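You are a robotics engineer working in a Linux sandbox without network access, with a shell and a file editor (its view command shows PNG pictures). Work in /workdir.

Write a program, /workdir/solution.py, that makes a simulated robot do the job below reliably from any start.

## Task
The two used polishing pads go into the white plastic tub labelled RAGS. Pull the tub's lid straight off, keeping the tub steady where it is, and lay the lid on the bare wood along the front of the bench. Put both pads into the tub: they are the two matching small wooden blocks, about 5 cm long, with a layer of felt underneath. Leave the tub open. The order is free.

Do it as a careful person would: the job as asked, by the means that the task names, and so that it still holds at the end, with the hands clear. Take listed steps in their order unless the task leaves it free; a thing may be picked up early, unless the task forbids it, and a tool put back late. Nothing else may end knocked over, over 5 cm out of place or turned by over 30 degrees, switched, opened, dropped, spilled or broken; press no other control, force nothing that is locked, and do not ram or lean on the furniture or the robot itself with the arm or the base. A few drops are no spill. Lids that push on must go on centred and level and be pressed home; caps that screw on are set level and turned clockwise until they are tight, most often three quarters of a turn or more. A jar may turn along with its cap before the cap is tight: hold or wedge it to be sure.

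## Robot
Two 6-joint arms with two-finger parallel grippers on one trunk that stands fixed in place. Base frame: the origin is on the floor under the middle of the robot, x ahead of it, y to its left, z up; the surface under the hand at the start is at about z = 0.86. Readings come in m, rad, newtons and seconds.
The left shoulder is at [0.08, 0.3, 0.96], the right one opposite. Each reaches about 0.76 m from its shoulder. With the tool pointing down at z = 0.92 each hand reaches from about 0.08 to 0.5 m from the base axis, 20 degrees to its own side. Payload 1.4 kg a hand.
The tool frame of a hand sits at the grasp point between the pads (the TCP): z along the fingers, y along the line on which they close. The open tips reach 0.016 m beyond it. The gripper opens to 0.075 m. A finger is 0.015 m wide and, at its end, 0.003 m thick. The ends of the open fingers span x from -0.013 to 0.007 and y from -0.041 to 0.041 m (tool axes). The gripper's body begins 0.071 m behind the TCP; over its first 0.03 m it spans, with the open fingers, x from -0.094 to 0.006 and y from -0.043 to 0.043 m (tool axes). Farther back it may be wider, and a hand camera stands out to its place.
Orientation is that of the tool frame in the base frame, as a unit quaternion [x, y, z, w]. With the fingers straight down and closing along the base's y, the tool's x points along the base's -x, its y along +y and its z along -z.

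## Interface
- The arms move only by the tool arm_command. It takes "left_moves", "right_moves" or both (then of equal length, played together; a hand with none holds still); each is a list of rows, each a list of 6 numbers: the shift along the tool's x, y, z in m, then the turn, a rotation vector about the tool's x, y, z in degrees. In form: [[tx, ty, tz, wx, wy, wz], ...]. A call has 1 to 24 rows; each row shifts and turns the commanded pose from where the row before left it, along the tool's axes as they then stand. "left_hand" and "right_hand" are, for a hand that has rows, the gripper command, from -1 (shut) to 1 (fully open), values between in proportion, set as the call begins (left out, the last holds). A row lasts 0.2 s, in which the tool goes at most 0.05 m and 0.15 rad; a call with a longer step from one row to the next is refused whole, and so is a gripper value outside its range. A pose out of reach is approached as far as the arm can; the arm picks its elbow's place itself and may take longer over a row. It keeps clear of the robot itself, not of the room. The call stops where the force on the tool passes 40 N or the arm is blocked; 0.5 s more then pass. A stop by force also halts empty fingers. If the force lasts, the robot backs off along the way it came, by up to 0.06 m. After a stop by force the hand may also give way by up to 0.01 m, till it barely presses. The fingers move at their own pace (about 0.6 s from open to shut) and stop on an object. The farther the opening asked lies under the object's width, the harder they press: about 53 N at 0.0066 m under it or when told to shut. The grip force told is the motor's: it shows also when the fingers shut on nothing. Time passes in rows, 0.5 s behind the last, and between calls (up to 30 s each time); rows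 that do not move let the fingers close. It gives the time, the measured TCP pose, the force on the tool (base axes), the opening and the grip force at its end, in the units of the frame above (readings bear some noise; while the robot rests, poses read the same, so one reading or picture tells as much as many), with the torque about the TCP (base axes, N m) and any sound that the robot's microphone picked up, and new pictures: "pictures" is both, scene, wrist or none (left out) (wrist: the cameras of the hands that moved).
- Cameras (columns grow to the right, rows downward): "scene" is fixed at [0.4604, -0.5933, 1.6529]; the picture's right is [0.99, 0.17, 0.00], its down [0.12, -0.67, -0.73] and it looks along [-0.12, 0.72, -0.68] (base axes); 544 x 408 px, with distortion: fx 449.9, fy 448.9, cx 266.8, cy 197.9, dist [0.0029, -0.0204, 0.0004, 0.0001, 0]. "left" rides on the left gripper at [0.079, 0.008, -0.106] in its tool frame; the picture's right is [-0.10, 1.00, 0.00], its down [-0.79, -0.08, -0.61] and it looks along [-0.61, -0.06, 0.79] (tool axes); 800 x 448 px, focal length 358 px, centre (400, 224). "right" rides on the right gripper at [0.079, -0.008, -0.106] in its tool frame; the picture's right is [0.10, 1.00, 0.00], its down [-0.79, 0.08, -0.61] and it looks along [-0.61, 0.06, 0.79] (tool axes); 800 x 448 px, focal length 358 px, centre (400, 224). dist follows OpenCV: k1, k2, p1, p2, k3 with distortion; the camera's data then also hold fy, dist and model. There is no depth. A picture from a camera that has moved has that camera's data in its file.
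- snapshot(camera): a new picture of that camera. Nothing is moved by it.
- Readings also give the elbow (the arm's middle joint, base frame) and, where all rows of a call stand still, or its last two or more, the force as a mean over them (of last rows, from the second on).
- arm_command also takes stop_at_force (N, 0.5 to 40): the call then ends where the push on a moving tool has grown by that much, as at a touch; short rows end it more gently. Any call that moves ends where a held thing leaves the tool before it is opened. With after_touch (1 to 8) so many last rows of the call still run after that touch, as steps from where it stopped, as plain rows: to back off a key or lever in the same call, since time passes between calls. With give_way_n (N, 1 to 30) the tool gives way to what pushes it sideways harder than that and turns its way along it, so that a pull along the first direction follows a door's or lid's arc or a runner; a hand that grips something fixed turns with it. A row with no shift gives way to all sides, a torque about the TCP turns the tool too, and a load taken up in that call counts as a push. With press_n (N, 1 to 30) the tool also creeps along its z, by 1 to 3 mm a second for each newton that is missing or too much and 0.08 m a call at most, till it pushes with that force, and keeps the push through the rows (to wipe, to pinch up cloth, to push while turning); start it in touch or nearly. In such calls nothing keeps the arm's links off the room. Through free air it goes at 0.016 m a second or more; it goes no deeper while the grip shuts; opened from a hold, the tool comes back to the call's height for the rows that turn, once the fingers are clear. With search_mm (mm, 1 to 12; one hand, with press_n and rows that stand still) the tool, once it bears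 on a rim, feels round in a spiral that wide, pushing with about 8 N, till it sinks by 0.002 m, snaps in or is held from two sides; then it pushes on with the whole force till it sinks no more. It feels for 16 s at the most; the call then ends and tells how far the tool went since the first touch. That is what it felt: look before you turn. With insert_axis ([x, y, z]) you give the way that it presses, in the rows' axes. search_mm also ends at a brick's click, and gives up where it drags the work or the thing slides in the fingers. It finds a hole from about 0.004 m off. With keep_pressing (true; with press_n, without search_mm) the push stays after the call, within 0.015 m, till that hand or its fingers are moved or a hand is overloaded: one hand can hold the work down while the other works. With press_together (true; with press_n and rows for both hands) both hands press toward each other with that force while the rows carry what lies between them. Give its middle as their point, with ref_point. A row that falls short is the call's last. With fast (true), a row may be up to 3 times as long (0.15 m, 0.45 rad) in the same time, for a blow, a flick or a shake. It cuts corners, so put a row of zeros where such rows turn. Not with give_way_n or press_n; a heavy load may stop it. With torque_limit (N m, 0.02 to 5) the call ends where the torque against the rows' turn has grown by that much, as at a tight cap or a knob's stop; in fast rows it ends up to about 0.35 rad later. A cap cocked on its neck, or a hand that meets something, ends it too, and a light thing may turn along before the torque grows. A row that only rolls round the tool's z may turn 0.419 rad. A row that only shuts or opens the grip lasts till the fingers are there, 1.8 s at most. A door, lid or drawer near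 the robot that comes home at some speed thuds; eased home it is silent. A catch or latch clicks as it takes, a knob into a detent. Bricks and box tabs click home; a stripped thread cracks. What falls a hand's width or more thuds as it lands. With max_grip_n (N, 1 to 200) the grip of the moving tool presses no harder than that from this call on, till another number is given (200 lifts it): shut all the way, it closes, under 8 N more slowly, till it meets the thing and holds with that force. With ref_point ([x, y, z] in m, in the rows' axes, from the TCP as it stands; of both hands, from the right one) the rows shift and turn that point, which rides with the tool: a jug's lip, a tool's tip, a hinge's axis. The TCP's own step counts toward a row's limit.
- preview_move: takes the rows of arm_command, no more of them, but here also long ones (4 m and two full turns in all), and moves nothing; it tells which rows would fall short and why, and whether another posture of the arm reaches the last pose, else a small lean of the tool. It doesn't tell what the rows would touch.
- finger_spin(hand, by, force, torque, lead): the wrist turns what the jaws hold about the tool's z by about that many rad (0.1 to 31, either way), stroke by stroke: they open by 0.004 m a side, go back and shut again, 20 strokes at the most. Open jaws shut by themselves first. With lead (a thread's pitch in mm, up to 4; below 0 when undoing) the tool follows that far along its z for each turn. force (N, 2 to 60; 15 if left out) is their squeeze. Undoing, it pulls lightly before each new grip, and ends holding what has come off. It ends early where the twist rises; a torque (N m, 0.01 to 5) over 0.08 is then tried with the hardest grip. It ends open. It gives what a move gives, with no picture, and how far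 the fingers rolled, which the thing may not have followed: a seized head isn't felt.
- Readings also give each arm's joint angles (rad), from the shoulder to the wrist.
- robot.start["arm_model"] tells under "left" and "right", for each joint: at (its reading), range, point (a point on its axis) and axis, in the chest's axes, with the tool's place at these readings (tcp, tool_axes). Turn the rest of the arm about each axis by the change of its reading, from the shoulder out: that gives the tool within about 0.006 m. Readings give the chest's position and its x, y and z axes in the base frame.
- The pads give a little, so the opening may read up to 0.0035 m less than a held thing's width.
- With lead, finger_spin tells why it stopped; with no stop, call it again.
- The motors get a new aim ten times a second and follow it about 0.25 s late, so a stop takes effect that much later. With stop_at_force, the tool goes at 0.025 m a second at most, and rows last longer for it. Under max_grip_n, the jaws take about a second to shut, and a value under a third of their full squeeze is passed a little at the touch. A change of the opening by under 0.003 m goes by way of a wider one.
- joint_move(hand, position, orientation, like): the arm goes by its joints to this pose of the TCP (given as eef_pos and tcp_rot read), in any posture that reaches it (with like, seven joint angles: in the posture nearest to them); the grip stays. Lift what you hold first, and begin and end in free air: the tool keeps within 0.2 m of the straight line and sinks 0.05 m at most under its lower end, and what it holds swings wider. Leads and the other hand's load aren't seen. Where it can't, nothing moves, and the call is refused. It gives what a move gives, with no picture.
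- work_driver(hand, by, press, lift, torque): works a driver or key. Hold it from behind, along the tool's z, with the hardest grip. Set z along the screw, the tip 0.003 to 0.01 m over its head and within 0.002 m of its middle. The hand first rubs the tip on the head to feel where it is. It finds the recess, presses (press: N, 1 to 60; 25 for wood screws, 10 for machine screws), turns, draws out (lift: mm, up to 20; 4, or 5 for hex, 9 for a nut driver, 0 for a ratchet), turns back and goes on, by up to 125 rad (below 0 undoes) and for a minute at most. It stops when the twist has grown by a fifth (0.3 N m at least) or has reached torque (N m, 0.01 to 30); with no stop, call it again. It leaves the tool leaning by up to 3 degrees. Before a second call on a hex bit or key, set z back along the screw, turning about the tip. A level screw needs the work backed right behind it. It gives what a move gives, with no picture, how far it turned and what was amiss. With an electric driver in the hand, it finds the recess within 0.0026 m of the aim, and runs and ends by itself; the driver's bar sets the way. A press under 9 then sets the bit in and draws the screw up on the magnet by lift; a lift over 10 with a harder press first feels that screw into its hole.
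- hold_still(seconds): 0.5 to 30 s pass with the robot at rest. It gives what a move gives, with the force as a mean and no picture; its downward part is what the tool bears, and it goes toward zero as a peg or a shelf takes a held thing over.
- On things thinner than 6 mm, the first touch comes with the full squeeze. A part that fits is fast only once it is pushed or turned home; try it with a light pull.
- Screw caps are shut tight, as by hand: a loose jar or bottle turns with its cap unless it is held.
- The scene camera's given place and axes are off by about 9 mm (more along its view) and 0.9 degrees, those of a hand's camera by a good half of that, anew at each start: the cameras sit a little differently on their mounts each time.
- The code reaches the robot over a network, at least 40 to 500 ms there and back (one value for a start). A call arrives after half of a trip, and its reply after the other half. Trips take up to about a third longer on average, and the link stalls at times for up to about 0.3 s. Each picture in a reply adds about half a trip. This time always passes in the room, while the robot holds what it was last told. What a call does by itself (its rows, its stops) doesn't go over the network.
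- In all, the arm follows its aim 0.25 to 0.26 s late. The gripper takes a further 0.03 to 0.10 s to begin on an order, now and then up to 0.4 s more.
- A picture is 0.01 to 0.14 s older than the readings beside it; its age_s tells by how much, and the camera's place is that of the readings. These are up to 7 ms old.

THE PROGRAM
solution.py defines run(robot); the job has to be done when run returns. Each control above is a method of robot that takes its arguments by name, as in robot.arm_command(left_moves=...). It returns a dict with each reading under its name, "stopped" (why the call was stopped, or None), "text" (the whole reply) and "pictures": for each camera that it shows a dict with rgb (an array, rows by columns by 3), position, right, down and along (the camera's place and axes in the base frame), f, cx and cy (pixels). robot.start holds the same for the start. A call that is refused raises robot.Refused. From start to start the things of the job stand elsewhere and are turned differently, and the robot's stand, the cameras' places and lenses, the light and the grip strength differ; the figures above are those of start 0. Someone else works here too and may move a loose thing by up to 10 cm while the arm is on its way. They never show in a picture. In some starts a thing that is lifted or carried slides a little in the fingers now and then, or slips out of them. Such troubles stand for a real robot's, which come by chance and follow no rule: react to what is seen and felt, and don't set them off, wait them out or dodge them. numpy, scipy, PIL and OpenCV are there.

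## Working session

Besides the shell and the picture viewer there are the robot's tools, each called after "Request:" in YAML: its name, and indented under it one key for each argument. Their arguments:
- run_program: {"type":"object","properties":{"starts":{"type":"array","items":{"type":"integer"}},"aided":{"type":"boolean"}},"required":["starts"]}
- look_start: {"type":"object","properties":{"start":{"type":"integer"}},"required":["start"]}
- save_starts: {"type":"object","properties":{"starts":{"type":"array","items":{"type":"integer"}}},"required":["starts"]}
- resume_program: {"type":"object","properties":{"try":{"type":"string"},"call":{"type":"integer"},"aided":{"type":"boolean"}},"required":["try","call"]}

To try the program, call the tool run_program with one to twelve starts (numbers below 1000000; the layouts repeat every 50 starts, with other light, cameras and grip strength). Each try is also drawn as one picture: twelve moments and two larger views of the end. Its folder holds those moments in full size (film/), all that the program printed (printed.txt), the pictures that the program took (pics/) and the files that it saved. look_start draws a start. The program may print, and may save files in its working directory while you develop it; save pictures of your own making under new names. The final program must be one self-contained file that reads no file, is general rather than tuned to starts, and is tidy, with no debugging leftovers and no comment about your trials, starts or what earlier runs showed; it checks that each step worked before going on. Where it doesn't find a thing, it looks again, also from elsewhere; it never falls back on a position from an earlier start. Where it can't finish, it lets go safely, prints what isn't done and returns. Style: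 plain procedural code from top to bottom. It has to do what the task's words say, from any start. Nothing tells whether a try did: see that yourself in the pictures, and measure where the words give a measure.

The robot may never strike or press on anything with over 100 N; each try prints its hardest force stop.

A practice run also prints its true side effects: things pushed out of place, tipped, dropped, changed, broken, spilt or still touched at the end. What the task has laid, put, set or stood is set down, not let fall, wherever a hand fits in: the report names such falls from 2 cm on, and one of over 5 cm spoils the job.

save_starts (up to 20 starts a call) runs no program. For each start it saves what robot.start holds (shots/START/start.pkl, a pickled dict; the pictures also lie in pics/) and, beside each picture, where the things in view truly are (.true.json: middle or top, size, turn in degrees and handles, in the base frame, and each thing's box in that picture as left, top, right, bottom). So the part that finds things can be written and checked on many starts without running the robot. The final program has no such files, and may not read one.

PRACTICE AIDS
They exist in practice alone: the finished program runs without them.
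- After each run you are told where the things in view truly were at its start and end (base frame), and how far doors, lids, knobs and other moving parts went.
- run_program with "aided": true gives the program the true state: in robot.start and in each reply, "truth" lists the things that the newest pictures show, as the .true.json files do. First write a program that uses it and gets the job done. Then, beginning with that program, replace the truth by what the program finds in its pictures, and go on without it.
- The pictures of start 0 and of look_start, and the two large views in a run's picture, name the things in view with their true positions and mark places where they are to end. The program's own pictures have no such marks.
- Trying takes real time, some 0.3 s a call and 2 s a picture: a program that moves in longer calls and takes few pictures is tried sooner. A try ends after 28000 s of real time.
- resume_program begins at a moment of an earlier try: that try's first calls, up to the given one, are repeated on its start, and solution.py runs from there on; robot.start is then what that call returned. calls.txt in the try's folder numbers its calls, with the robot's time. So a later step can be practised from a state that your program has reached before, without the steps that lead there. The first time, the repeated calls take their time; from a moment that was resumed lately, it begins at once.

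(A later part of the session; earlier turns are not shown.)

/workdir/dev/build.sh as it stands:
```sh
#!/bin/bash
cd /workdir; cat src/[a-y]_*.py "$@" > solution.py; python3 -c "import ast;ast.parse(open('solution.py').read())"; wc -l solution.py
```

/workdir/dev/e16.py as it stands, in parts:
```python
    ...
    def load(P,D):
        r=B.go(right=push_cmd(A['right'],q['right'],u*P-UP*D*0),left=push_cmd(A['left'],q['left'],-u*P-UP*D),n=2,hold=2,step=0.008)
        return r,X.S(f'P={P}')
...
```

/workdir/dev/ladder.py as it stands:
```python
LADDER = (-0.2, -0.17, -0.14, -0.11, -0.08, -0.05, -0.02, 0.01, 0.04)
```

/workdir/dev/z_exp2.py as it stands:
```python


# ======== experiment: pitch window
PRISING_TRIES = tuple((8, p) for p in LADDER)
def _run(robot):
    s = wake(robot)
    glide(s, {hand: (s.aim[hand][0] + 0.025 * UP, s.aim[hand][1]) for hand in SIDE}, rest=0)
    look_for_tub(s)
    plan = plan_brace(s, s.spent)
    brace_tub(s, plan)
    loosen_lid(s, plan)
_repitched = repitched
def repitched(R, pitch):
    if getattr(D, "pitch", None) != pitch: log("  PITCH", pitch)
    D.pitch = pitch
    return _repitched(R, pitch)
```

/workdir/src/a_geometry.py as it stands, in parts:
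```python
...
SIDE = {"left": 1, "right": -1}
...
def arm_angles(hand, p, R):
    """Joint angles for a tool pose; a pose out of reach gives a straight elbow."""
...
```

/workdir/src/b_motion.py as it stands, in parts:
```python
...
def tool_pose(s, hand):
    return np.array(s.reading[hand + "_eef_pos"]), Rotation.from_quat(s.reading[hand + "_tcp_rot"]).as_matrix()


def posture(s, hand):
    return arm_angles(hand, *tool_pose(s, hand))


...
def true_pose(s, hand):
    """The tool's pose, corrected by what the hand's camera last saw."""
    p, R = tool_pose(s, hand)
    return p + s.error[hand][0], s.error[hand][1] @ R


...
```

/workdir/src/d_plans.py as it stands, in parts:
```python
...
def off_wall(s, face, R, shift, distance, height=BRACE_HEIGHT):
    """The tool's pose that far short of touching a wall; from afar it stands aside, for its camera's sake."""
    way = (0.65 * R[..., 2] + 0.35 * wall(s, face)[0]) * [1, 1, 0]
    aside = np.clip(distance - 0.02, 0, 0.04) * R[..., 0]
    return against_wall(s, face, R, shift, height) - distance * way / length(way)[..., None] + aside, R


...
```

Request:
run_program:
  starts: [6,1,11,14,8]
  aided: true

```text
start 6: the program ran to its end; ended at 84 s after 56 calls; force stops 0; side effects: rag tub is still touched; rag tub/cap is still touched; picture: runs/033_start6/film.png
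truly, at the start (base frame, m): white tub middle [0.546, -0.062, 0.935], turned 10.0 degrees; felt oil pad middle [0.52, -0.186, 0.874], turned -160.0 degrees; felt wax pad middle [0.413, -0.148, 0.874], turned 69.0 degrees; white tub lid middle [0.546, -0.062, 1.014], turned 10.0 degrees; second new fret middle [0.701, 0.415, 0.894], slid to 0.0 (shut 0.0, open 0.002); sanding block middle [0.715, 0.22, 0.878], turned -2.0 degrees; steel screw dish middle [0.695, -0.165, 0.872], turned -90.0 degrees; oil dish middle [0.695, 0.13, 0.874], turned -90.0 degrees; practice fingerboard middle [0.745, 0.415, 0.875], turned -90.0 degrees; fret hammer middle [0.775, 0.325, 0.87], turned 0.0 degrees; bone nut blank middle [0.735, 0.045, 0.866], turned -82.0 degrees; D tuning key middle [0.799, 0.115, 0.905], turned to -0.0 degrees (shut 0.0, open 360.0)
truly, at the end (base frame, m): white tub middle [0.555, -0.069, 0.935], turned 17.0 degrees; felt oil pad middle [0.52, -0.186, 0.874], turned -160.0 degrees; felt wax pad middle [0.413, -0.148, 0.874], turned 69.0 degrees; white tub lid middle [0.554, -0.069, 1.017], turned 17.0 degrees; pickup screw middle [0.688, -0.165, 0.869], turned -77.0 degrees; steel screw dish middle [0.695, -0.165, 0.872], turned -90.0 degrees; pickup screw middle [0.699, -0.168, 0.869], turned -109.0 degrees; bone nut blank middle [0.735, 0.045, 0.866], turned -82.0 degrees; old toothbrush middle [0.765, -0.17, 0.871], turned -88.0 degrees; oil dish middle [0.695, 0.13, 0.874], turned -90.0 degrees; low E tuning key middle [0.799, 0.045, 0.922], turned to -0.0 degrees (shut 0.0, open 360.0); A tuning key middle [0.799, 0.08, 0.914], turned to -0.0 degrees (shut 0.0, open 360.0); D tuning key middle [0.799, 0.115, 0.905], turned to -0.0 degrees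 (shut 0.0, open 360.0); cork neck rest middle [0.849, -0.075, 0.905], turned -90.0 degrees; sanding block middle [0.715, 0.22, 0.878], turned -2.0 degrees; high E tuning key middle [0.899, 0.045, 0.922], turned to 0.0 degrees (shut 0.0, open 360.0)
truly, parts that move: second new fret slides from 0 (shut) to 2 (open) mm: 0 at the start, 0 to 0 on the way, 0 at the end; D tuning key turns from 0 (shut) to 360 (open) degrees: -0 at the start, -0 to -0 on the way, -0 at the end; low E tuning key turns from 0 (shut) to 360 (open) degrees: -0 at the start, -0 to -0 on the way, -0 at the end; A tuning key turns from 0 (shut) to 360 (open) degrees: -0 at the start, -0 to -0 on the way, -0 at the end; high E tuning key turns from 0 (shut) to 360 (open) degrees: 0 at the start, 0 to 0 on the way, 0 at the end

start 1: the program ran to its end; ended at 17 s after 8 calls; force stops 0; side effects: none; picture: runs/033_start1/film.png
truly, at the start (base frame, m): white tub middle [0.504, 0.07, 0.935], turned -154.0 degrees; felt oil pad middle [0.55, -0.181, 0.874], turned -114.0 degrees; felt wax pad middle [0.471, -0.132, 0.874], turned 111.0 degrees; white tub lid middle [0.504, 0.07, 1.014], turned -154.0 degrees; oil dish middle [0.695, 0.23, 0.874], turned -90.0 degrees; sanding block middle [0.715, 0.32, 0.878], turned -2.0 degrees; guitar bridge middle [0.695, -0.165, 0.869], turned -10.0 degrees; pickup selector switch middle [0.75, -0.334, 0.967], turned to -0.0 degrees (shut -22.0, open 22.0); green buffing compound bar middle [0.753, -0.218, 0.871], turned -84.0 degrees; bone nut blank middle [0.735, 0.145, 0.866], turned -82.0 degrees; steel screw dish middle [0.695, -0.065, 0.872], turned -90.0 degrees; practice fingerboard middle [0.745, 0.515,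 0.875], turned -90.0 degrees; D tuning key middle [0.799, 0.215, 0.905], turned to -0.0 degrees (shut 0.0, open 360.0); A tuning key middle [0.799, 0.18, 0.914], turned to -0.0 degrees (shut 0.0, open 360.0); low E tuning key middle [0.799, 0.145, 0.922], turned to -0.0 degrees (shut 0.0, open 360.0); old toothbrush middle [0.765, -0.07, 0.871], turned -88.0 degrees
truly, at the end (base frame, m): white tub middle [0.504, 0.07, 0.935], turned -154.0 degrees; felt oil pad middle [0.55, -0.181, 0.874], turned -114.0 degrees; felt wax pad middle [0.471, -0.132, 0.874], turned 111.0 degrees; steel screw dish middle [0.695, -0.065, 0.872], turned -90.0 degrees; guitar bridge middle [0.695, -0.165, 0.869], turned -10.0 degrees; white tub lid middle [0.504, 0.07, 1.014], turned -154.0 degrees; old toothbrush middle [0.765, -0.07, 0.871], turned -88.0 degrees; green buffing compound bar middle [0.753, -0.218, 0.871], turned -84.0 degrees; cork neck rest middle [0.849, 0.025, 0.905], turned -90.0 degrees; pickup selector switch middle [0.75, -0.334, 0.967], turned to -0.0 degrees (shut -22.0, open 22.0); bone nut blank middle [0.735, 0.145, 0.866], turned -82.0 degrees; low E tuning key middle [0.799, 0.145, 0.922], turned to -0.0 degrees (shut 0.0, open 360.0); A tuning key middle [0.799, 0.18, 0.914], turned to -0.0 degrees (shut 0.0, open 360.0); oil dish middle [0.695, 0.23, 0.874], turned -90.0 degrees; D tuning key middle [0.799, 0.215, 0.905], turned to -0.0 degrees (shut 0.0, open 360.0); gold guitar middle [0.85, -0.251, 0.926], turned -90.0 degrees
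truly, parts that move: pickup selector switch turns from -22 (shut) to 22 (open) degrees: -0 at the start, -0 to -0 on the way, -0 at the end; D tuning key turns from 0 (shut) to 360 (open) degrees: -0 at the start, -0 to -0 on the way, -0 at the end; A tuning key turns from 0 (shut) to 360 (open) degrees: -0 at the start, -0 to -0 on the way, -0 at the end; low E tuning key turns from 0 (shut) to 360 (open) degrees: -0 at the start, -0 to -0 on the way, -0 at the end
CRASH penings={hand: BRACE_OPENING})
    ~~~~~~^^^^^^^^^^^^^^^^^^^^^^^^^^^^^^^^^^^^^^^^^^^^^^^^^^^^^^^^^^^^^^^^^^^^^^^^^^^^^^^^^
  File "solution.py", line 343, in travel
    play(s, {hand: joint_path(hand, chain, step)}, **options)
    ~~~~^^^^^^^^^^^^^^^^^^^^^^^^^^^^^^^^^^^^^^^^^^^^^^^^^^^^^
  File "solution.py", line 245, in play
    raise Setback(trouble)
<run_path>.Setback: a pose was out of reach

start 11: the program ran to its end; ended at 15 s after 8 calls; force stops 0; side effects: none; picture: runs/033_start11/film.png
truly, at the start (base frame, m): white tub middle [0.479, 0.171, 0.935], turned 177.0 degrees; felt oil pad middle [0.483, -0.108, 0.874], turned -80.0 degrees; felt wax pad middle [0.484, -0.21, 0.874], turned 122.0 degrees; white tub lid middle [0.479, 0.171, 1.014], turned 177.0 degrees; guitar bridge middle [0.645, -0.215, 0.869], turned -10.0 degrees; pickup screw middle [0.638, -0.115, 0.869], turned -77.0 degrees; green buffing compound bar middle [0.703, -0.268, 0.871], turned -84.0 degrees; steel screw dish middle [0.645, -0.115, 0.872], turned -90.0 degrees; pickup screw middle [0.649, -0.118, 0.869], turned -109.0 degrees; practice fingerboard middle [0.695, 0.465, 0.875], turned -90.0 degrees; gold guitar middle [0.8, -0.301, 0.926], turned -90.0 degrees
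truly, at the end (base frame, m): white tub middle [0.479, 0.171, 0.935], turned 177.0 degrees; felt oil pad middle [0.483, -0.108, 0.874], turned -80.0 degrees; felt wax pad middle [0.484, -0.21, 0.874], turned 122.0 degrees; white tub lid middle [0.479, 0.171, 1.014], turned 177.0 degrees; pickup screw middle [0.638, -0.115, 0.869], turned -77.0 degrees; steel screw dish middle [0.645, -0.115, 0.872], turned -90.0 degrees; pickup screw middle [0.649, -0.118, 0.869], turned -109.0 degrees; oil dish middle [0.645, 0.18, 0.874], turned -90.0 degrees; bone nut blank middle [0.685, 0.095, 0.866], turned -82.0 degrees; low E tuning key middle [0.749, 0.095, 0.922], turned to -0.0 degrees (shut 0.0, open 360.0); A tuning key middle [0.749, 0.13, 0.914], turned to -0.0 degrees (shut 0.0, open 360.0); guitar bridge middle [0.645, -0.215, 0.869], turned -10.0 degrees; D tuning key middle [0.749, 0.165, 0.905], turned to -0.0 degrees (shut 0.0, open 360.0); sanding block middle [0.665, 0.27, 0.878], turned -2.0 degrees; green buffing compound bar middle [0.703, -0.268, 0.871], turned -84.0 degrees
truly, parts that move: low E tuning key turns from 0 (shut) to 360 (open) degrees: -0 at the start, -0 to -0 on the way, -0 at the end; A tuning key turns from 0 (shut) to 360 (open) degrees: -0 at the start, -0 to -0 on the way, -0 at the end; D tuning key turns from 0 (shut) to 360 (open) degrees: -0 at the start, -0 to -0 on the way, -0 at the end
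CRASH penings={hand: BRACE_OPENING})
    ~~~~~~^^^^^^^^^^^^^^^^^^^^^^^^^^^^^^^^^^^^^^^^^^^^^^^^^^^^^^^^^^^^^^^^^^^^^^^^^^^^^^^^^
  File "solution.py", line 343, in travel
    play(s, {hand: joint_path(hand, chain, step)}, **options)
    ~~~~^^^^^^^^^^^^^^^^^^^^^^^^^^^^^^^^^^^^^^^^^^^^^^^^^^^^^
  File "solution.py", line 245, in play
    raise Setback(trouble)
<run_path>.Setback: a pose was out of reach

start 14: the program ran to its end; ended at 44 s after 27 calls; force stops 0; side effects: rag tub/cap is still touched; picture: runs/033_start14/film.png
truly, at the start (base frame, m): white tub middle [0.609, 0.063, 0.935], turned -11.0 degrees; bench front strip top [0.605, -0.55, 0.86], turned -90.0 degrees; felt oil pad middle [0.685, -0.065, 0.874], turned -164.0 degrees; felt wax pad middle [0.549, -0.109, 0.874], turned -127.0 degrees; white tub lid middle [0.609, 0.063, 1.014], turned -11.0 degrees; oil dish middle [0.795, 0.28, 0.874], turned -90.0 degrees; sanding block middle [0.815, 0.37, 0.878], turned -2.0 degrees; guitar bridge middle [0.795, -0.115, 0.869], turned -10.0 degrees; bone nut blank middle [0.835, 0.195, 0.866], turned -82.0 degrees
truly, at the end (base frame, m): white tub middle [0.612, 0.064, 0.935], turned -10.0 degrees; bench front strip top [0.605, -0.55, 0.86], turned -90.0 degrees; felt oil pad middle [0.685, -0.065, 0.874], turned -164.0 degrees; white tub lid middle [0.61, 0.06, 1.015], turned -10.0 degrees; pickup screw middle [0.788, -0.015, 0.869], turned -77.0 degrees; steel screw dish middle [0.795, -0.015, 0.872], turned -90.0 degrees; pickup screw middle [0.799, -0.018, 0.869], turned -109.0 degrees; guitar bridge middle [0.795, -0.115, 0.869], turned -10.0 degrees; bone nut blank middle [0.835, 0.195, 0.866], turned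 -82.0 degrees; oil dish middle [0.795, 0.28, 0.874], turned -90.0 degrees; old toothbrush middle [0.865, -0.02, 0.871], turned -88.0 degrees; low E tuning key middle [0.899, 0.195, 0.922], turned to -0.0 degrees (shut 0.0, open 360.0); A tuning key middle [0.899, 0.23, 0.914], turned to -0.0 degrees (shut 0.0, open 360.0); green buffing compound bar middle [0.853, -0.168, 0.871], turned -84.0 degrees; D tuning key middle [0.899, 0.265, 0.905], turned to -0.0 degrees (shut 0.0, open 360.0); cork neck rest middle [0.949, 0.075, 0.905], turned -90.0 degrees
truly, parts that move: low E tuning key turns from 0 (shut) to 360 (open) degrees: -0 at the start, -0 to -0 on the way, -0 at the end; A tuning key turns from 0 (shut) to 360 (open) degrees: -0 at the start, -0 to -0 on the way, -0 at the end; D tuning key turns from 0 (shut) to 360 (open) degrees: -0 at the start, -0 to -0 on the way, -0 at the end

start 8: the program ran to its end; ended at 14 s after 7 calls; force stops 0; side effects: none; picture: runs/033_start8/film.png
truly, at the start (base frame, m): white tub middle [0.539, 0.138, 0.935], turned -141.0 degrees; felt oil pad middle [0.551, -0.169, 0.874], turned -137.0 degrees; felt wax pad middle [0.477, -0.147, 0.874], turned 161.0 degrees; white tub lid middle [0.539, 0.138, 1.014], turned -141.0 degrees; oil dish middle [0.695, 0.23, 0.874], turned -90.0 degrees; sanding block middle [0.715, 0.32, 0.878], turned -2.0 degrees; guitar bridge middle [0.695, -0.165, 0.869], turned -10.0 degrees; bone nut blank middle [0.735, 0.145, 0.866], turned -82.0 degrees; steel screw dish middle [0.695, -0.065, 0.872], turned -90.0 degrees; practice fingerboard middle [0.745, 0.515, 0.875], turned -90.0 degrees; D tuning key middle [0.799, 0.215, 0.905], turned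 to -0.0 degrees (shut 0.0, open 360.0); fret hammer middle [0.775, 0.425, 0.87], turned 0.0 degrees; A tuning key middle [0.799, 0.18, 0.914], turned to -0.0 degrees (shut 0.0, open 360.0); low E tuning key middle [0.799, 0.145, 0.922], turned to -0.0 degrees (shut 0.0, open 360.0); old toothbrush middle [0.765, -0.07, 0.871], turned -88.0 degrees
truly, at the end (base frame, m): white tub middle [0.539, 0.138, 0.935], turned -141.0 degrees; felt oil pad middle [0.551, -0.169, 0.874], turned -137.0 degrees; felt wax pad middle [0.477, -0.147, 0.874], turned 161.0 degrees; white tub lid middle [0.539, 0.138, 1.014], turned -141.0 degrees; steel screw dish middle [0.695, -0.065, 0.872], turned -90.0 degrees; guitar bridge middle [0.695, -0.165, 0.869], turned -10.0 degrees; old toothbrush middle [0.765, -0.07, 0.871], turned -88.0 degrees; bone nut blank middle [0.735, 0.145, 0.866], turned -82.0 degrees; oil dish middle [0.695, 0.23, 0.874], turned -90.0 degrees; low E tuning key middle [0.799, 0.145, 0.922], turned to -0.0 degrees (shut 0.0, open 360.0); A tuning key middle [0.799, 0.18, 0.914], turned to -0.0 degrees (shut 0.0, open 360.0); cork neck rest middle [0.849, 0.025, 0.905], turned -90.0 degrees; D tuning key middle [0.799, 0.215, 0.905], turned to -0.0 degrees (shut 0.0, open 360.0)
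truly, parts that move: D tuning key turns from 0 (shut) to 360 (open) degrees: -0 at the start, -0 to -0 on the way, -0 at the end; A tuning key turns from 0 (shut) to 360 (open) degrees: -0 at the start, -0 to -0 on the way, -0 at the end; low E tuning key turns from 0 (shut) to 360 (open) degrees: -0 at the start, -0 to -0 on the way, -0 at the end
CRASH penings={hand: BRACE_OPENING})
    ~~~~~~^^^^^^^^^^^^^^^^^^^^^^^^^^^^^^^^^^^^^^^^^^^^^^^^^^^^^^^^^^^^^^^^^^^^^^^^^^^^^^^^^
  File "solution.py", line 343, in travel
    play(s, {hand: joint_path(hand, chain, step)}, **options)
    ~~~~^^^^^^^^^^^^^^^^^^^^^^^^^^^^^^^^^^^^^^^^^^^^^^^^^^^^^
  File "solution.py", line 245, in play
    raise Setback(trouble)
<run_path>.Setback: a pose was out of reach
```

```bash
cd /workdir; for n in 6 14; do grep -h "PITCH\|pop\|plan\|SETBACK" runs/033_start$n/log.txt | cut -c1-220; done; for n in 1 11 8; do grep -h "plan " runs/033_start$n/log.txt | cut -c1-220; done
echo 'LADDER = (0.07, 0.04, 0.01, -0.02, -0.05, -0.08, -0.11)' > dev/ladder.py; dev/build.sh dev/z_log.py dev/ladder.py dev/z_exp2.py
```

```text
[5 t=8]   plan 3.52 left {'left': (-80, 'skew', 15, 'pitch', -0.2, 'roll', -1, 'shift', 0.028, 'half', 0.047), 'right': (100, 'skew', -36, 'pitch', -0.0, 'roll', 1, 'shift', -0.028, 'half', 0.047)}
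[24 t=42]   PITCH -0.17
[35 t=57]   PITCH -0.14
[46 t=71]   PITCH -0.11
[53 t=80]    ! None pop
[5 t=7]   plan 2.51 right {'right': (78, 'skew', -15, 'pitch', -0.2, 'roll', 1, 'shift', -0.028, 'half', 0.047), 'left': (-102, 'skew', 30, 'pitch', -0.0, 'roll', 1, 'shift', 0.028, 'half', 0.047)}
[24 t=41]    ! None pop
[5 t=8]   plan 17.24 right {'right': (115, 'skew', -29, 'pitch', -0.2, 'roll', -1, 'shift', -0.028, 'half', 0.047), 'left': (-65, 'skew', 6, 'pitch', -0.0, 'roll', 1, 'shift', 0.028, 'half', 0.047)}
[6 t=9]   plan 4.39 right {'right': (87, 'skew', -10, 'pitch', -0.2, 'roll', 1, 'shift', -0.028, 'half', 0.047), 'left': (-93, 'skew', 35, 'pitch', 0.2, 'roll', -1, 'shift', 0.028, 'half', 0.047)}
[5 t=7]   plan 8.05 right {'right': (38, 'skew', -10, 'pitch', -0.2, 'roll', -1, 'shift', 0.0, 'half', 0.064), 'left': (-142, 'skew', 65, 'pitch', 0.3, 'roll', -1, 'shift', -0.0, 'half', 0.064)}
1409 solution.py
```

Request:
run_program:
  starts: [6,1,11,14,8]
  aided: true

```text
start 6: the program ran to its end; ended at 76 s after 49 calls; force stops 0; side effects: rag tub is still touched; rag tub/cap is still touched; picture: runs/034_start6/film.png
truly, at the start (base frame, m): white tub middle [0.546, -0.062, 0.935], turned 10.0 degrees; felt oil pad middle [0.52, -0.186, 0.874], turned -160.0 degrees; felt wax pad middle [0.413, -0.148, 0.874], turned 69.0 degrees; white tub lid middle [0.546, -0.062, 1.014], turned 10.0 degrees; second new fret middle [0.701, 0.415, 0.894], slid to 0.0 (shut 0.0, open 0.002); sanding block middle [0.715, 0.22, 0.878], turned -2.0 degrees; steel screw dish middle [0.695, -0.165, 0.872], turned -90.0 degrees; oil dish middle [0.695, 0.13, 0.874], turned -90.0 degrees; practice fingerboard middle [0.745, 0.415,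 0.875], turned -90.0 degrees; fret hammer middle [0.775, 0.325, 0.87], turned 0.0 degrees; bone nut blank middle [0.735, 0.045, 0.866], turned -82.0 degrees; D tuning key middle [0.799, 0.115, 0.905], turned to -0.0 degrees (shut 0.0, open 360.0)
truly, at the end (base frame, m): white tub middle [0.549, -0.06, 0.936], turned 12.0 degrees; felt oil pad middle [0.52, -0.186, 0.874], turned -160.0 degrees; felt wax pad middle [0.413, -0.148, 0.874], turned 69.0 degrees; white tub lid middle [0.55, -0.063, 1.017], turned 12.0 degrees; pickup screw middle [0.688, -0.165, 0.869], turned -77.0 degrees; steel screw dish middle [0.695, -0.165, 0.872], turned -90.0 degrees; pickup screw middle [0.699, -0.168, 0.869], turned -109.0 degrees; oil dish middle [0.695, 0.13, 0.874], turned -90.0 degrees; bone nut blank middle [0.735, 0.045, 0.866], turned -82.0 degrees; old toothbrush middle [0.765, -0.17, 0.871], turned -88.0 degrees; low E tuning key middle [0.799, 0.045, 0.922], turned to -0.0 degrees (shut 0.0, open 360.0); A tuning key middle [0.799, 0.08, 0.914], turned to -0.0 degrees (shut 0.0, open 360.0); D tuning key middle [0.799, 0.115, 0.905], turned to -0.0 degrees (shut 0.0, open 360.0); sanding block middle [0.715, 0.22, 0.878], turned -2.0 degrees; cork neck rest middle [0.849, -0.075, 0.905], turned -90.0 degrees; high E tuning key middle [0.899, 0.045, 0.922], turned to 0.0 degrees (shut 0.0, open 360.0)
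truly, parts that move: second new fret slides from 0 (shut) to 2 (open) mm: 0 at the start, 0 to 0 on the way, 0 at the end; D tuning key turns from 0 (shut) to 360 (open) degrees: -0 at the start, -0 to -0 on the way, -0 at the end; A tuning key turns from 0 (shut) to 360 (open) degrees: -0 at the start, -0 to -0 on the way, -0 at the end; low E tuning key turns from 0 (shut) to 360 (open) degrees: -0 at the start, -0 to -0 on the way, -0 at the end; high E tuning key turns from 0 (shut) to 360 (open) degrees: 0 at the start, 0 to 0 on the way, 0 at the end

start 1: the program ran to its end; ended at 117 s after 69 calls; force stops 0; side effects: rag tub is still touched; rag tub/cap is still touched; picture: runs/034_start1/film.png
truly, at the start (base frame, m): white tub middle [0.504, 0.07, 0.935], turned -154.0 degrees; felt oil pad middle [0.55, -0.181, 0.874], turned -114.0 degrees; felt wax pad middle [0.471, -0.132, 0.874], turned 111.0 degrees; white tub lid middle [0.504, 0.07, 1.014], turned -154.0 degrees; oil dish middle [0.695, 0.23, 0.874], turned -90.0 degrees; sanding block middle [0.715, 0.32, 0.878], turned -2.0 degrees; guitar bridge middle [0.695, -0.165, 0.869], turned -10.0 degrees; pickup selector switch middle [0.75, -0.334, 0.967], turned to -0.0 degrees (shut -22.0, open 22.0); green buffing compound bar middle [0.753, -0.218, 0.871], turned -84.0 degrees; bone nut blank middle [0.735, 0.145, 0.866], turned -82.0 degrees; steel screw dish middle [0.695, -0.065, 0.872], turned -90.0 degrees; practice fingerboard middle [0.745, 0.515, 0.875], turned -90.0 degrees; D tuning key middle [0.799, 0.215, 0.905], turned to -0.0 degrees (shut 0.0, open 360.0); A tuning key middle [0.799, 0.18, 0.914], turned to -0.0 degrees (shut 0.0, open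 360.0); low E tuning key middle [0.799, 0.145, 0.922], turned to -0.0 degrees (shut 0.0, open 360.0); old toothbrush middle [0.765, -0.07, 0.871], turned -88.0 degrees
truly, at the end (base frame, m): white tub middle [0.506, 0.066, 0.935], turned -153.0 degrees; bench front strip top [0.505, -0.6, 0.86], turned -90.0 degrees; felt wax pad middle [0.471, -0.132, 0.874], turned 111.0 degrees; white tub lid middle [0.506, 0.066, 1.015], turned -155.0 degrees; steel screw dish middle [0.695, -0.065, 0.872], turned -90.0 degrees; oil dish middle [0.695, 0.23, 0.874], turned -90.0 degrees; guitar bridge middle [0.695, -0.165, 0.869], turned -10.0 degrees; old toothbrush middle [0.765, -0.07, 0.871], turned -88.0 degrees; bone nut blank middle [0.735, 0.145, 0.866], turned -82.0 degrees; low E tuning key middle [0.799, 0.145, 0.922], turned to -0.0 degrees (shut 0.0, open 360.0); sanding block middle [0.715, 0.32, 0.878], turned -2.0 degrees; A tuning key middle [0.799, 0.18, 0.914], turned to -0.0 degrees (shut 0.0, open 360.0); cork neck rest middle [0.849, 0.025, 0.905], turned -90.0 degrees; green buffing compound bar middle [0.753, -0.218, 0.871], turned -84.0 degrees; D tuning key middle [0.799, 0.215, 0.905], turned to -0.0 degrees (shut 0.0, open 360.0); pickup selector switch middle [0.75, -0.334, 0.967], turned to -0.0 degrees (shut -22.0, open 22.0)
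truly, parts that move: pickup selector switch turns from -22 (shut) to 22 (open) degrees: -0 at the start, -0 to -0 on the way, -0 at the end; D tuning key turns from 0 (shut) to 360 (open) degrees: -0 at the start, -0 to -0 on the way, -0 at the end; A tuning key turns from 0 (shut) to 360 (open) degrees: -0 at the start, -0 to -0 on the way, -0 at the end; low E tuning key turns from 0 (shut) to 360 (open) degrees: -0 at the start, -0 to -0 on the way, -0 at the end

start 11: the program ran to its end; ended at 128 s after 91 calls; force stops 0; side effects: rag tub is still touched; rag tub/cap is still touched; picture: runs/034_start11/film.png
truly, at the start (base frame, m): white tub middle [0.479, 0.171, 0.935], turned 177.0 degrees; felt oil pad middle [0.483, -0.108, 0.874], turned -80.0 degrees; felt wax pad middle [0.484, -0.21, 0.874], turned 122.0 degrees; white tub lid middle [0.479, 0.171, 1.014], turned 177.0 degrees; guitar bridge middle [0.645, -0.215, 0.869], turned -10.0 degrees; pickup screw middle [0.638, -0.115, 0.869], turned -77.0 degrees; green buffing compound bar middle [0.703, -0.268, 0.871], turned -84.0 degrees; steel screw dish middle [0.645, -0.115, 0.872], turned -90.0 degrees; pickup screw middle [0.649, -0.118, 0.869], turned -109.0 degrees; practice fingerboard middle [0.695, 0.465, 0.875], turned -90.0 degrees; gold guitar middle [0.8, -0.301, 0.926], turned -90.0 degrees
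truly, at the end (base frame, m): white tub middle [0.488, 0.175, 0.935], turned -171.0 degrees; felt oil pad middle [0.483, -0.108, 0.874], turned -80.0 degrees; felt wax pad middle [0.484, -0.21, 0.874], turned 122.0 degrees; white tub lid middle [0.488, 0.175, 1.017], turned 176.0 degrees; oil dish middle [0.645, 0.18, 0.874], turned -90.0 degrees; sanding block middle [0.665, 0.27, 0.878], turned -2.0 degrees; bone nut blank middle [0.685, 0.095, 0.866], turned -82.0 degrees; A tuning key middle [0.749, 0.13, 0.914], turned to -0.0 degrees (shut 0.0, open 360.0); D tuning key middle [0.749, 0.165, 0.905], turned to -0.0 degrees (shut 0.0, open 360.0); pickup screw middle [0.638, -0.115, 0.869], turned -77.0 degrees; steel screw dish middle [0.645, -0.115, 0.872], turned -90.0 degrees; pickup screw middle [0.649, -0.118, 0.869], turned -109.0 degrees; fret hammer middle [0.725, 0.375, 0.87], turned 0.0 degrees; guitar bridge middle [0.645, -0.215, 0.869], turned -10.0 degrees
truly, parts that move: A tuning key turns from 0 (shut) to 360 (open) degrees: -0 at the start, -0 to -0 on the way, -0 at the end; D tuning key turns from 0 (shut) to 360 (open) degrees: -0 at the start, -0 to -0 on the way, -0 at the end
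CRASH  recent call last):
  File "solution.py", line 1389, in run
    _run(Proxy(robot))
    ~~~~^^^^^^^^^^^^^^
  File "solution.py", line 1404, in _run
    loosen_lid(s, plan)
    ~~~~~~~~~~^^^^^^^^^
  File "solution.py", line 1346, in g
    return f(s, *a, **k)
  File "solution.py", line 1159, in loosen_lid
    raise Setback("the lid has not come loose")
<run_path>.Setback: the lid has not come loose

start 14: the program ran to its end; ended at 57 s after 37 calls; force stops 0; side effects: rag tub is still touched; rag tub/cap is still touched; picture: runs/034_start14/film.png
truly, at the start (base frame, m): white tub middle [0.609, 0.063, 0.935], turned -11.0 degrees; bench front strip top [0.605, -0.55, 0.86], turned -90.0 degrees; felt oil pad middle [0.685, -0.065, 0.874], turned -164.0 degrees; felt wax pad middle [0.549, -0.109, 0.874], turned -127.0 degrees; white tub lid middle [0.609, 0.063, 1.014], turned -11.0 degrees; oil dish middle [0.795, 0.28, 0.874], turned -90.0 degrees; sanding block middle [0.815, 0.37, 0.878], turned -2.0 degrees; guitar bridge middle [0.795, -0.115, 0.869], turned -10.0 degrees; bone nut blank middle [0.835, 0.195, 0.866], turned -82.0 degrees
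truly, at the end (base frame, m): white tub middle [0.612, 0.062, 0.937], turned -10.0 degrees; felt oil pad middle [0.685, -0.065, 0.874], turned -164.0 degrees; white tub lid middle [0.613, 0.065, 1.016], turned -10.0 degrees; pickup screw middle [0.788, -0.015, 0.869], turned -77.0 degrees; steel screw dish middle [0.795, -0.015, 0.872], turned -90.0 degrees; pickup screw middle [0.799, -0.018, 0.869], turned -109.0 degrees; guitar bridge middle [0.795, -0.115, 0.869], turned -10.0 degrees; bone nut blank middle [0.835, 0.195, 0.866], turned -82.0 degrees; oil dish middle [0.795, 0.28, 0.874], turned -90.0 degrees; old toothbrush middle [0.865, -0.02, 0.871], turned -88.0 degrees; low E tuning key middle [0.899, 0.195, 0.922], turned to -0.0 degrees (shut 0.0, open 360.0); A tuning key middle [0.899, 0.23, 0.914], turned to -0.0 degrees (shut 0.0, open 360.0); D tuning key middle [0.899, 0.265, 0.905], turned to -0.0 degrees (shut 0.0, open 360.0); green buffing compound bar middle [0.853, -0.168, 0.871], turned -84.0 degrees; sanding block middle [0.815, 0.37, 0.878], turned -2.0 degrees; cork neck rest middle [0.949, 0.075, 0.905], turned -90.0 degrees
truly, parts that move: low E tuning key turns from 0 (shut) to 360 (open) degrees: -0 at the start, -0 to -0 on the way, -0 at the end; A tuning key turns from 0 (shut) to 360 (open) degrees: -0 at the start, -0 to -0 on the way, -0 at the end; D tuning key turns from 0 (shut) to 360 (open) degrees: -0 at the start, -0 to -0 on the way, -0 at the end

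start 8: the program ran to its end; ended at 56 s after 36 calls; force stops 0; side effects: rag tub/cap is still touched; picture: runs/034_start8/film.png
truly, at the start (base frame, m): white tub middle [0.539, 0.138, 0.935], turned -141.0 degrees; felt oil pad middle [0.551, -0.169, 0.874], turned -137.0 degrees; felt wax pad middle [0.477, -0.147, 0.874], turned 161.0 degrees; white tub lid middle [0.539, 0.138, 1.014], turned -141.0 degrees; oil dish middle [0.695, 0.23, 0.874], turned -90.0 degrees; sanding block middle [0.715, 0.32, 0.878], turned -2.0 degrees; guitar bridge middle [0.695, -0.165, 0.869], turned -10.0 degrees; bone nut blank middle [0.735, 0.145, 0.866], turned -82.0 degrees; steel screw dish middle [0.695, -0.065, 0.872], turned -90.0 degrees; practice fingerboard middle [0.745, 0.515, 0.875], turned -90.0 degrees; D tuning key middle [0.799, 0.215, 0.905], turned to -0.0 degrees (shut 0.0, open 360.0); fret hammer middle [0.775, 0.425, 0.87], turned 0.0 degrees; A tuning key middle [0.799, 0.18, 0.914], turned to -0.0 degrees (shut 0.0, open 360.0); low E tuning key middle [0.799, 0.145, 0.922], turned to -0.0 degrees (shut 0.0, open 360.0); old toothbrush middle [0.765, -0.07, 0.871], turned -88.0 degrees
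truly, at the end (base frame, m): white tub middle [0.54, 0.134, 0.935], turned -136.0 degrees; felt oil pad middle [0.551, -0.169, 0.874], turned -137.0 degrees; felt wax pad middle [0.477, -0.147, 0.874], turned 161.0 degrees; white tub lid middle [0.522, 0.155, 1.014], turned -137.0 degrees; bone nut blank middle [0.735, 0.145, 0.866], turned -82.0 degrees; oil dish middle [0.695, 0.23, 0.874], turned -90.0 degrees; steel screw dish middle [0.695, -0.065, 0.872], turned -90.0 degrees; low E tuning key middle [0.799, 0.145, 0.922], turned to -0.0 degrees (shut 0.0, open 360.0); A tuning key middle [0.799, 0.18, 0.914], turned to -0.0 degrees (shut 0.0, open 360.0); D tuning key middle [0.799, 0.215, 0.905], turned to -0.0 degrees (shut 0.0, open 360.0); old toothbrush middle [0.765, -0.07, 0.871], turned -88.0 degrees; sanding block middle [0.715, 0.32, 0.878], turned -2.0 degrees; cork neck rest middle [0.849, 0.025, 0.905], turned -90.0 degrees; guitar bridge middle [0.695, -0.165, 0.869], turned -10.0 degrees; high E tuning key middle [0.899, 0.145, 0.922], turned to 0.0 degrees (shut 0.0, open 360.0); B tuning key middle [0.899, 0.18, 0.914], turned to 0.0 degrees (shut 0.0, open 360.0)
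truly, parts that move: D tuning key turns from 0 (shut) to 360 (open) degrees: -0 at the start, -0 to -0 on the way, -0 at the end; A tuning key turns from 0 (shut) to 360 (open) degrees: -0 at the start, -0 to -0 on the way, -0 at the end; low E tuning key turns from 0 (shut) to 360 (open) degrees: -0 at the start, -0 to -0 on the way, -0 at the end; G tuning key turns from 0 (shut) to 360 (open) degrees: 0 at the start, 0 to 0 on the way, 0 at the end; B tuning key turns from 0 (shut) to 360 (open) degrees: 0 at the start, 0 to 0 on the way, 0 at the end; high E tuning key turns from 0 (shut) to 360 (open) degrees: 0 at the start, 0 to 0 on the way, 0 at the end
CRASH f(s, *a, **k)
  File "solution.py", line 1154, in loosen_lid
    feel_wall(s, plan, rests)
    ~~~~~~~~~^^^^^^^^^^^^^^^^
  File "solution.py", line 1124, in feel_wall
    squeeze(s, plan, rests, 2)
    ~~~~~~~^^^^^^^^^^^^^^^^^^^
  File "solution.py", line 1119, in squeeze
    raise Setback("the fingers are sliding on the tub's walls")
<run_path>.Setback: the fingers are sliding on the tub's walls
```

```bash
cd /workdir; for n in 6 1 14 8; do echo "== $n"; grep -h "PITCH\|pop\|plan\|SETBACK" runs/034_start$n/log.txt | cut -c1-200; done; echo; tail -12 runs/034_start8/log.txt | cut -c1-200; echo; grep -h "plan\|PITCH\|grip\|!" runs/034_start11/log.txt | cut -c1-200 | head -40; grep "press" runs/034_start11/log.txt | cut -c1-170 | sed -n '2~4p'
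```

```text
== 6
[5 t=8]   plan 0.09 left {'left': (-80, 'skew', 0, 'pitch', 0.07, 'roll', 1, 'shift', 0.0, 'half', 0.047), 'right': (100, 'skew', -36, 'pitch', -0.0, 'roll', 1, 'shift', -0.0, 'half', 0.047)}
[26 t=46]   PITCH 0.04
[37 t=61]   PITCH 0.01
[46 t=72]    ! None pop
== 1
[5 t=8]   plan 0.05 left {'left': (-65, 'skew', 0, 'pitch', 0.07, 'roll', 1, 'shift', 0.0, 'half', 0.047), 'right': (115, 'skew', -30, 'pitch', -0.0, 'roll', -1, 'shift', -0.0, 'half', 0.047)}
[27 t=52]   PITCH 0.04
[38 t=69]   PITCH 0.01
[48 t=85]   PITCH -0.02
[59 t=102]   PITCH -0.05
[66 t=113]    ! None pop
== 14
[5 t=8]   plan 0.06 right {'right': (78, 'skew', 0, 'pitch', 0.07, 'roll', 1, 'shift', 0.0, 'half', 0.047), 'left': (-102, 'skew', 30, 'pitch', 0.1, 'roll', -1, 'shift', -0.0, 'half', 0.047)}
[25 t=42]   PITCH 0.04
[34 t=54]    ! None pop
== 8
[5 t=7]   plan 0.17 left {'left': (-52, 'skew', 0, 'pitch', 0.07, 'roll', 1, 'shift', 0.0, 'half', 0.047), 'right': (128, 'skew', -42, 'pitch', -0.0, 'roll', 1, 'shift', -0.0, 'half', 0.047)}
[26 t=43]   PITCH 0.04
[33 t=52]    ! None pop
[35 t=56]   SETBACK in loosen_lid the fingers are sliding on the tub's walls
    loosen_lid(s, plan)
    feel_wall(s, plan, rests)
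    squeeze(s, plan, rests, 2)

    return f(s, *a, **k)
  File "solution.py", line 1154, in loosen_lid
    feel_wall(s, plan, rests)
    ~~~~~~~~~^^^^^^^^^^^^^^^^
  File "solution.py", line 1124, in feel_wall
    squeeze(s, plan, rests, 2)
    ~~~~~~~^^^^^^^^^^^^^^^^^^^
  File "solution.py", line 1119, in squeeze
    raise Setback("the fingers are sliding on the tub's walls")
<run_path>.Setback: the fingers are sliding on the tub's walls

[36 t=56] end ite tub:[0.54, 0.134, 0.935]y-136t0 tub lid:[0.522, 0.155, 1.014]y-137t1 oil pad:[0.551, -0.169, 0.874]y-137t0 wax pad:[0.477, -0.147, 0.874]y161t0

[6 t=8]   plan 0.22 right {'right': (87, 'skew', 0, 'pitch', 0.07, 'roll', 1, 'shift', 0.0, 'half', 0.047), 'left': (-93, 'skew', 35, 'pitch', 0.2, 'roll', -1, 'shift', -0.0, 'half', 0.047)}
[21 t=35]    ! None pop
[22 t=36]   grip right 0.011 -> 0.0113 0.3 true tcp [0.475 0.104 1.012]
[23 t=37]   grip right 0.015 -> 0.0154 0.1 true tcp [0.475 0.103 1.012]
[24 t=38]   grip right 0.02 -> 0.0206 0.5 true tcp [0.475 0.103 1.012]
[26 t=42]   PITCH 0.04
[33 t=51]   grip right 0.011 -> 0.0104 0.1 true tcp [0.472 0.105 0.997]
[34 t=52]   grip right 0.015 -> 0.0145 0.0 true tcp [0.472 0.105 0.997]
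[35 t=53]   grip right 0.02 -> 0.0203 0.5 true tcp [0.472 0.104 0.997]
[37 t=57]   PITCH 0.01
[43 t=65]   grip right 0.011 -> 0.0107 0.1 true tcp [0.471 0.107 1.006]
[44 t=66]   grip right 0.015 -> 0.0145 0.3 true tcp [0.471 0.107 1.005]
[45 t=67]   grip right 0.02 -> 0.0197 0.1 true tcp [0.471 0.107 1.006]
[47 t=70]   PITCH -0.02
[54 t=80]   grip right 0.011 -> 0.0113 0.2 true tcp [0.471 0.106 1.002]
[55 t=81]   grip right 0.015 -> 0.0151 0.0 true tcp [0.471 0.106 1.003]
[56 t=82]   grip right 0.02 -> 0.02 0.1 true tcp [0.472 0.106 1.004]
[58 t=85]   PITCH -0.05
[65 t=94]   grip right 0.011 -> 0.0113 0.2 true tcp [0.472 0.106 1.001]
[66 t=95]   grip right 0.015 -> 0.0151 0.0 true tcp [0.472 0.106 1.002]
[67 t=96]   grip right 0.02 -> 0.02 0.1 true tcp [0.472 0.106 1.003]
[69 t=100]   PITCH -0.08
[76 t=109]   grip right 0.011 -> 0.0113 0.2 true tcp [0.471 0.106 1.003]
[77 t=110]   grip right 0.015 -> 0.0151 0.1 true tcp [0.472 0.105 1.004]
[78 t=111]   grip right 0.02 -> 0.02 0.0 true tcp [0.472 0.105 1.005]
[80 t=114]   PITCH -0.11
[86 t=122]   grip right 0.011 -> 0.0113 0.0 true tcp [0.471 0.105 1.002]
[87 t=123]   grip right 0.015 -> 0.0151 0.0 true tcp [0.472 0.105 1.003]
[88 t=124]   grip right 0.02 -> 0.02 0.1 true tcp [0.473 0.104 1.004]
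    loosen_lid(s, plan)
[21 t=35]   press {'left': array([-2.3, -2. ,  0.5]), 'right': array([-0.1,  1.4,  0.9])} {'left': array([1., 6., 0.]), 'right': array([-1., -7., -1.])}
[32 t=50]   press {'left': array([-2.4, -2.9, -0. ]), 'right': array([-0.6,  1.9,  0.7])} {'left': array([-0.,  4.,  0.]), 'right': array([-0., -6., -1.])}
[42 t=64]   press {'left': array([-2.3, -3.7,  1.1]), 'right': array([-1.7,  3.1,  1.1])} {'left': array([2., 6., 1.]), 'right': array([-2., -8., -2.])}
[53 t=78]   press {'left': array([-1.8, -3.9,  0.8]), 'right': array([-1.6,  2.7,  0.9])} {'left': array([3., 8., 1.]), 'right': array([-1., -6., -2.])}
[64 t=93]   press {'left': array([-1. , -3.1,  1.1]), 'right': array([-1.3,  2.7,  2.1])} {'left': array([3., 8., 2.]), 'right': array([ 0., -6., -2.])}
[75 t=108]   press {'left': array([-1.3, -3.3,  1.2]), 'right': array([-1.3,  2.3,  0.8])} {'left': array([3., 8., 1.]), 'right': array([-0., -6., -1.])}
[85 t=121]   press {'left': array([-1.1, -2.9,  0.4]), 'right': array([-1.4,  2. ,  0.7])} {'left': array([-1.,  7.,  1.]), 'right': array([ 1., -5., -3.])}
```

```bash
cd /workdir; sed -n 1,22p runs/034_start11/log.txt | cut -c1-200; echo; grep -v "^ \|Trace" runs/034_start8/log.txt | tail -n +5| cut -c1-200 | head -24; python3 - <<'EOF'
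import pickle,glob,numpy as np
exec(open('/workdir/dev/off.py').read())
for r in ('034_start11','034_start8','034_start1'):
    st,a=pickle.load(open(glob.glob(f'runs/{r}/s*_loosen_lid.pkl')[0],'rb')); s=SimpleNamespace(**st); plan=a[0]
    for h in SIDE:
        g=off_wall(s,*plan.holds[h],0)
        print(r,h,'goal',g[0],'true',true_pose(s,h)[0],'aim-read',s.aim[h][0]-tool_pose(s,h)[0],'q',posture(s,h),'lag',arm_angles(h,*s.aim[h])-posture(s,h),s.reading[h+'_wrist_force'])
EOF
```

```text
[1 t=0]   v01 search shut_tub_edges [0.59, 0.58, 0.45] [ 0.448  0.171 -0.045]
[2 t=2] look_for_tub
[6 t=8]   v02 search shut_tub_edges [0.59, 0.58, 0.32] [0.448 0.171 3.085]
[6 t=8]   plan 0.22 right {'right': (87, 'skew', 0, 'pitch', 0.07, 'roll', 1, 'shift', 0.0, 'half', 0.047), 'left': (-93, 'skew', 35, 'pitch', 0.2, 'roll', -1, 'shift', -0.0, 'half', 0.047)}
[6 t=8] brace_tub
[9 t=18]   v03 sight left shut_tub_edges score 0.51 at [0.476 0.162 3.057] vs truth [-3. -9.] -2deg dz 3.4 tilt 4.6 (0.8s)
[10 t=18]   v04 sight right shut_tub_edges score 0.48 at [0.47  0.173 3.118] vs truth [-9.  2.] 2deg dz -3.8 tilt 1.0 (0.8s)
[13 t=24]   v05 sight left shut_tub_edges score 0.52 at [0.48  0.164 3.062] vs truth [ 1. -7.] -2deg dz 3.7 tilt 4.7 (0.4s)
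[14 t=24]   v06 sight right shut_tub_edges score 0.50 at [0.47  0.173 3.126] vs truth [-9.  2.] 2deg dz -4.3 tilt 1.1 (0.4s)
[19 t=31]   after brace_tub ite tub:[0.481, 0.173, 0.936]y178t1 tub lid:[0.481, 0.174, 1.014]y178t1 oil pad:[0.483, -0.108, 0.874]y-80t0 wax pad:[0.484, -0.21, 0.874]y122t0 w [0.0035, 0.0035]
[19 t=31] loosen_lid
[20 t=33]   press {'left': array([-0.5, -0.5,  0.3]), 'right': array([0.1, 0.5, 0.8])} {'left': array([1., 2., 0.]), 'right': array([-0., -3., -0.])}
[21 t=35]    ! None pop
[21 t=35]   press {'left': array([-2.3, -2. ,  0.5]), 'right': array([-0.1,  1.4,  0.9])} {'left': array([1., 6., 0.]), 'right': array([-1., -7., -1.])}
[22 t=36]   grip right 0.011 -> 0.0113 0.3 true tcp [0.475 0.104 1.012]
[23 t=37]   grip right 0.015 -> 0.0154 0.1 true tcp [0.475 0.103 1.012]
[24 t=38]   grip right 0.02 -> 0.0206 0.5 true tcp [0.475 0.103 1.012]
[25 t=40]   press {'left': array([-2.5, -1.3,  0.1]), 'right': array([2.7, 0.7, 1.9])} {'left': array([ 0.,  1., -0.]), 'right': array([ 7.,  2., -2.])}
[26 t=42]   press {'left': array([-2.2,  1. ,  0.2]), 'right': array([ 2.9, -0.1,  2. ])} {'left': array([ 0., -0., -1.]), 'right': array([ 4.,  2., -2.])}
[26 t=42]   PITCH 0.04
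[31 t=48]   press {'left': array([-1.4, -1.7, -0.6]), 'right': array([-0.1,  0.9,  0.8])} {'left': array([ 1.,  2., -0.]), 'right': array([-1., -4., -1.])}
[32 t=50]   press {'left': array([-2.4, -2.9, -0. ]), 'right': array([-0.6,  1.9,  0.7])} {'left': array([-0.,  4.,  0.]), 'right': array([-0., -6., -1.])}

[5 t=7] brace_tub
[9 t=20]   v03 sight left shut_tub_edges score 0.46 at [0.538 0.138 0.694] vs truth [-1. -0.] 1deg dz -12.0 tilt 4.3 (0.8s)
[10 t=20]   v04 sight right shut_tub_edges score 0.69 at [0.539 0.133 0.714] vs truth [ 0. -5.] 2deg dz 2.6 tilt 2.0 (0.9s)
[13 t=25]   v05 sight left shut_tub_edges score 0.53 at [0.538 0.138 0.708] vs truth [-1. -0.] 2deg dz -12.9 tilt 4.3 (0.4s)
[14 t=25]   v06 sight right shut_tub_edges score 0.69 at [0.54  0.133 0.721] vs truth [ 1. -5.] 2deg dz 2.1 tilt 2.1 (0.4s)
[19 t=32]   after brace_tub ite tub:[0.54, 0.138, 0.936]y-140t1 tub lid:[0.539, 0.139, 1.014]y-140t1 oil pad:[0.551, -0.169, 0.874]y-137t0 wax pad:[0.477, -0.147, 0.874]y161t0 w [0.0047, 0.0034]
[19 t=32] loosen_lid
[20 t=34]   press {'left': array([-0.6, -2. ,  0.8]), 'right': array([-1. ,  1.4,  1. ])} {'left': array([-1.,  3., -3.]), 'right': array([ 3., -1., -0.])}
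[21 t=36]   press {'left': array([-2.1, -4.5,  1.6]), 'right': array([-2.9,  4.7, -3.6])} {'left': array([-3.,  5., -2.]), 'right': array([ 1., -7., -1.])}
[22 t=37]   grip left 0.011 -> 0.0105 0.1 true tcp [0.497 0.18  1.006]
[23 t=38]   grip left 0.015 -> 0.0146 0.0 true tcp [0.496 0.18  1.008]
[24 t=39]   grip left 0.02 -> 0.0205 0.2 true tcp [0.496 0.18  1.008]
[25 t=41]   press {'left': array([-1.5, -2.3,  4.1]), 'right': array([-0.5,  3.3, -5. ])} {'left': array([-2.,  0., -1.]), 'right': array([ 3., -1., -2.])}
[26 t=43]   press {'left': array([-0.8, -0.5,  4.2]), 'right': array([1.3, 0.7, 6. ])} {'left': array([-1.,  0.,  0.]), 'right': array([-2., -1., -1.])}
[26 t=43]   PITCH 0.04
[31 t=49]   press {'left': array([-0.2, -1.6,  1.6]), 'right': array([-2.4,  2.1,  0.9])} {'left': array([-0.,  2., -3.]), 'right': array([ 5., -2., -1.])}
[32 t=51]   press {'left': array([-0.7, -2.6,  2.1]), 'right': array([-3.8,  3.9,  0.2])} {'left': array([-5.,  4.,  1.]), 'right': array([ 6., -5.,  0.])}
[33 t=52]    ! None pop
[33 t=52]   grip left 0.011 -> 0.0112 0.2 true tcp [0.497 0.177 1.014]
[34 t=54]   press {'left': array([-2.3, -7.4,  3. ]), 'right': array([-10.2,   8.9,  10.6])} {'left': array([ 0., -0., -1.]), 'right': array([1., 0., 0.])}
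[35 t=56]   press {'left': array([-0.3, -3. ,  3.2]), 'right': array([-1. ,  1.6,  0.3])} {'left': array([ 2., -0., -1.]), 'right': array([ 2.,  1., -1.])}
[35 t=56]   SETBACK in loosen_lid the fingers are sliding on the tub's walls
[36 t=56]   after loosen_lid ite tub:[0.54, 0.134, 0.935]y-136t0 tub lid:[0.522, 0.155, 1.014]y-137t1 oil pad:[0.551, -0.169, 0.874]y-137t0 wax pad:[0.477, -0.147, 0.874]y161t0 w [0.0112, 0.0034]
<run_path>.Setback: the fingers are sliding on the tub's walls
034_start11 left goal [0.474 0.233 1.003] true [0.475 0.234 1.003] aim-read [-0.001 -0.005 -0.007] q [ 0.239  0.336  1.999 -0.139  1.17  -0.907] lag [-0.013  0.012  0.007 -0.    -0.011 -0.008] [1.3, 1.8, 1.4]
034_start11 right goal [0.472 0.105 1.001] true [0.473 0.102 1.011] aim-read [-0.001  0.005 -0.012] q [ 0.481  0.817  1.434 -0.572 -1.069  1.441] lag [ 0.01   0.026 -0.001 -0.011  0.011  0.011] [-5.7, -4.7, 0.6]
034_start8 left goal [0.499 0.184 1.001] true [0.499 0.185 1.004] aim-read [ 0.002 -0.002 -0.009] q [-0.065  0.135  2.556 -1.05   0.787  1.701] lag [-0.006  0.026 -0.004 -0.004 -0.005 -0.005] [-3.9, 1.6, 0.0]
034_start8 right goal [0.574 0.082 1.   ] true [0.576 0.082 1.01 ] aim-read [-0.002  0.003 -0.013] q [ 0.361  1.358  0.487 -0.274 -1.196  1.599] lag [ 0.005  0.004  0.041 -0.031  0.003  0.003] [2.6, 0.8, -0.4]
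034_start1 left goal [0.469 0.127 1.001] true [0.469 0.127 1.   ] aim-read [ 0.002 -0.001 -0.008] q [-0.16   0.148  2.562 -1.063  0.944  1.677] lag [-0.     0.03  -0.005 -0.013  0.004  0.001] [-3.8, 1.6, -0.7]
034_start1 right goal [0.52  0.013 1.   ] true [0.522 0.012 0.998] aim-read [-0.     0.003 -0.011] q [ 0.359  0.602  1.917 -0.925 -1.115 -1.703] lag [ 0.008  0.023  0.004 -0.015  0.01   0.009] [-3.2, -1.7, 0.6]
```

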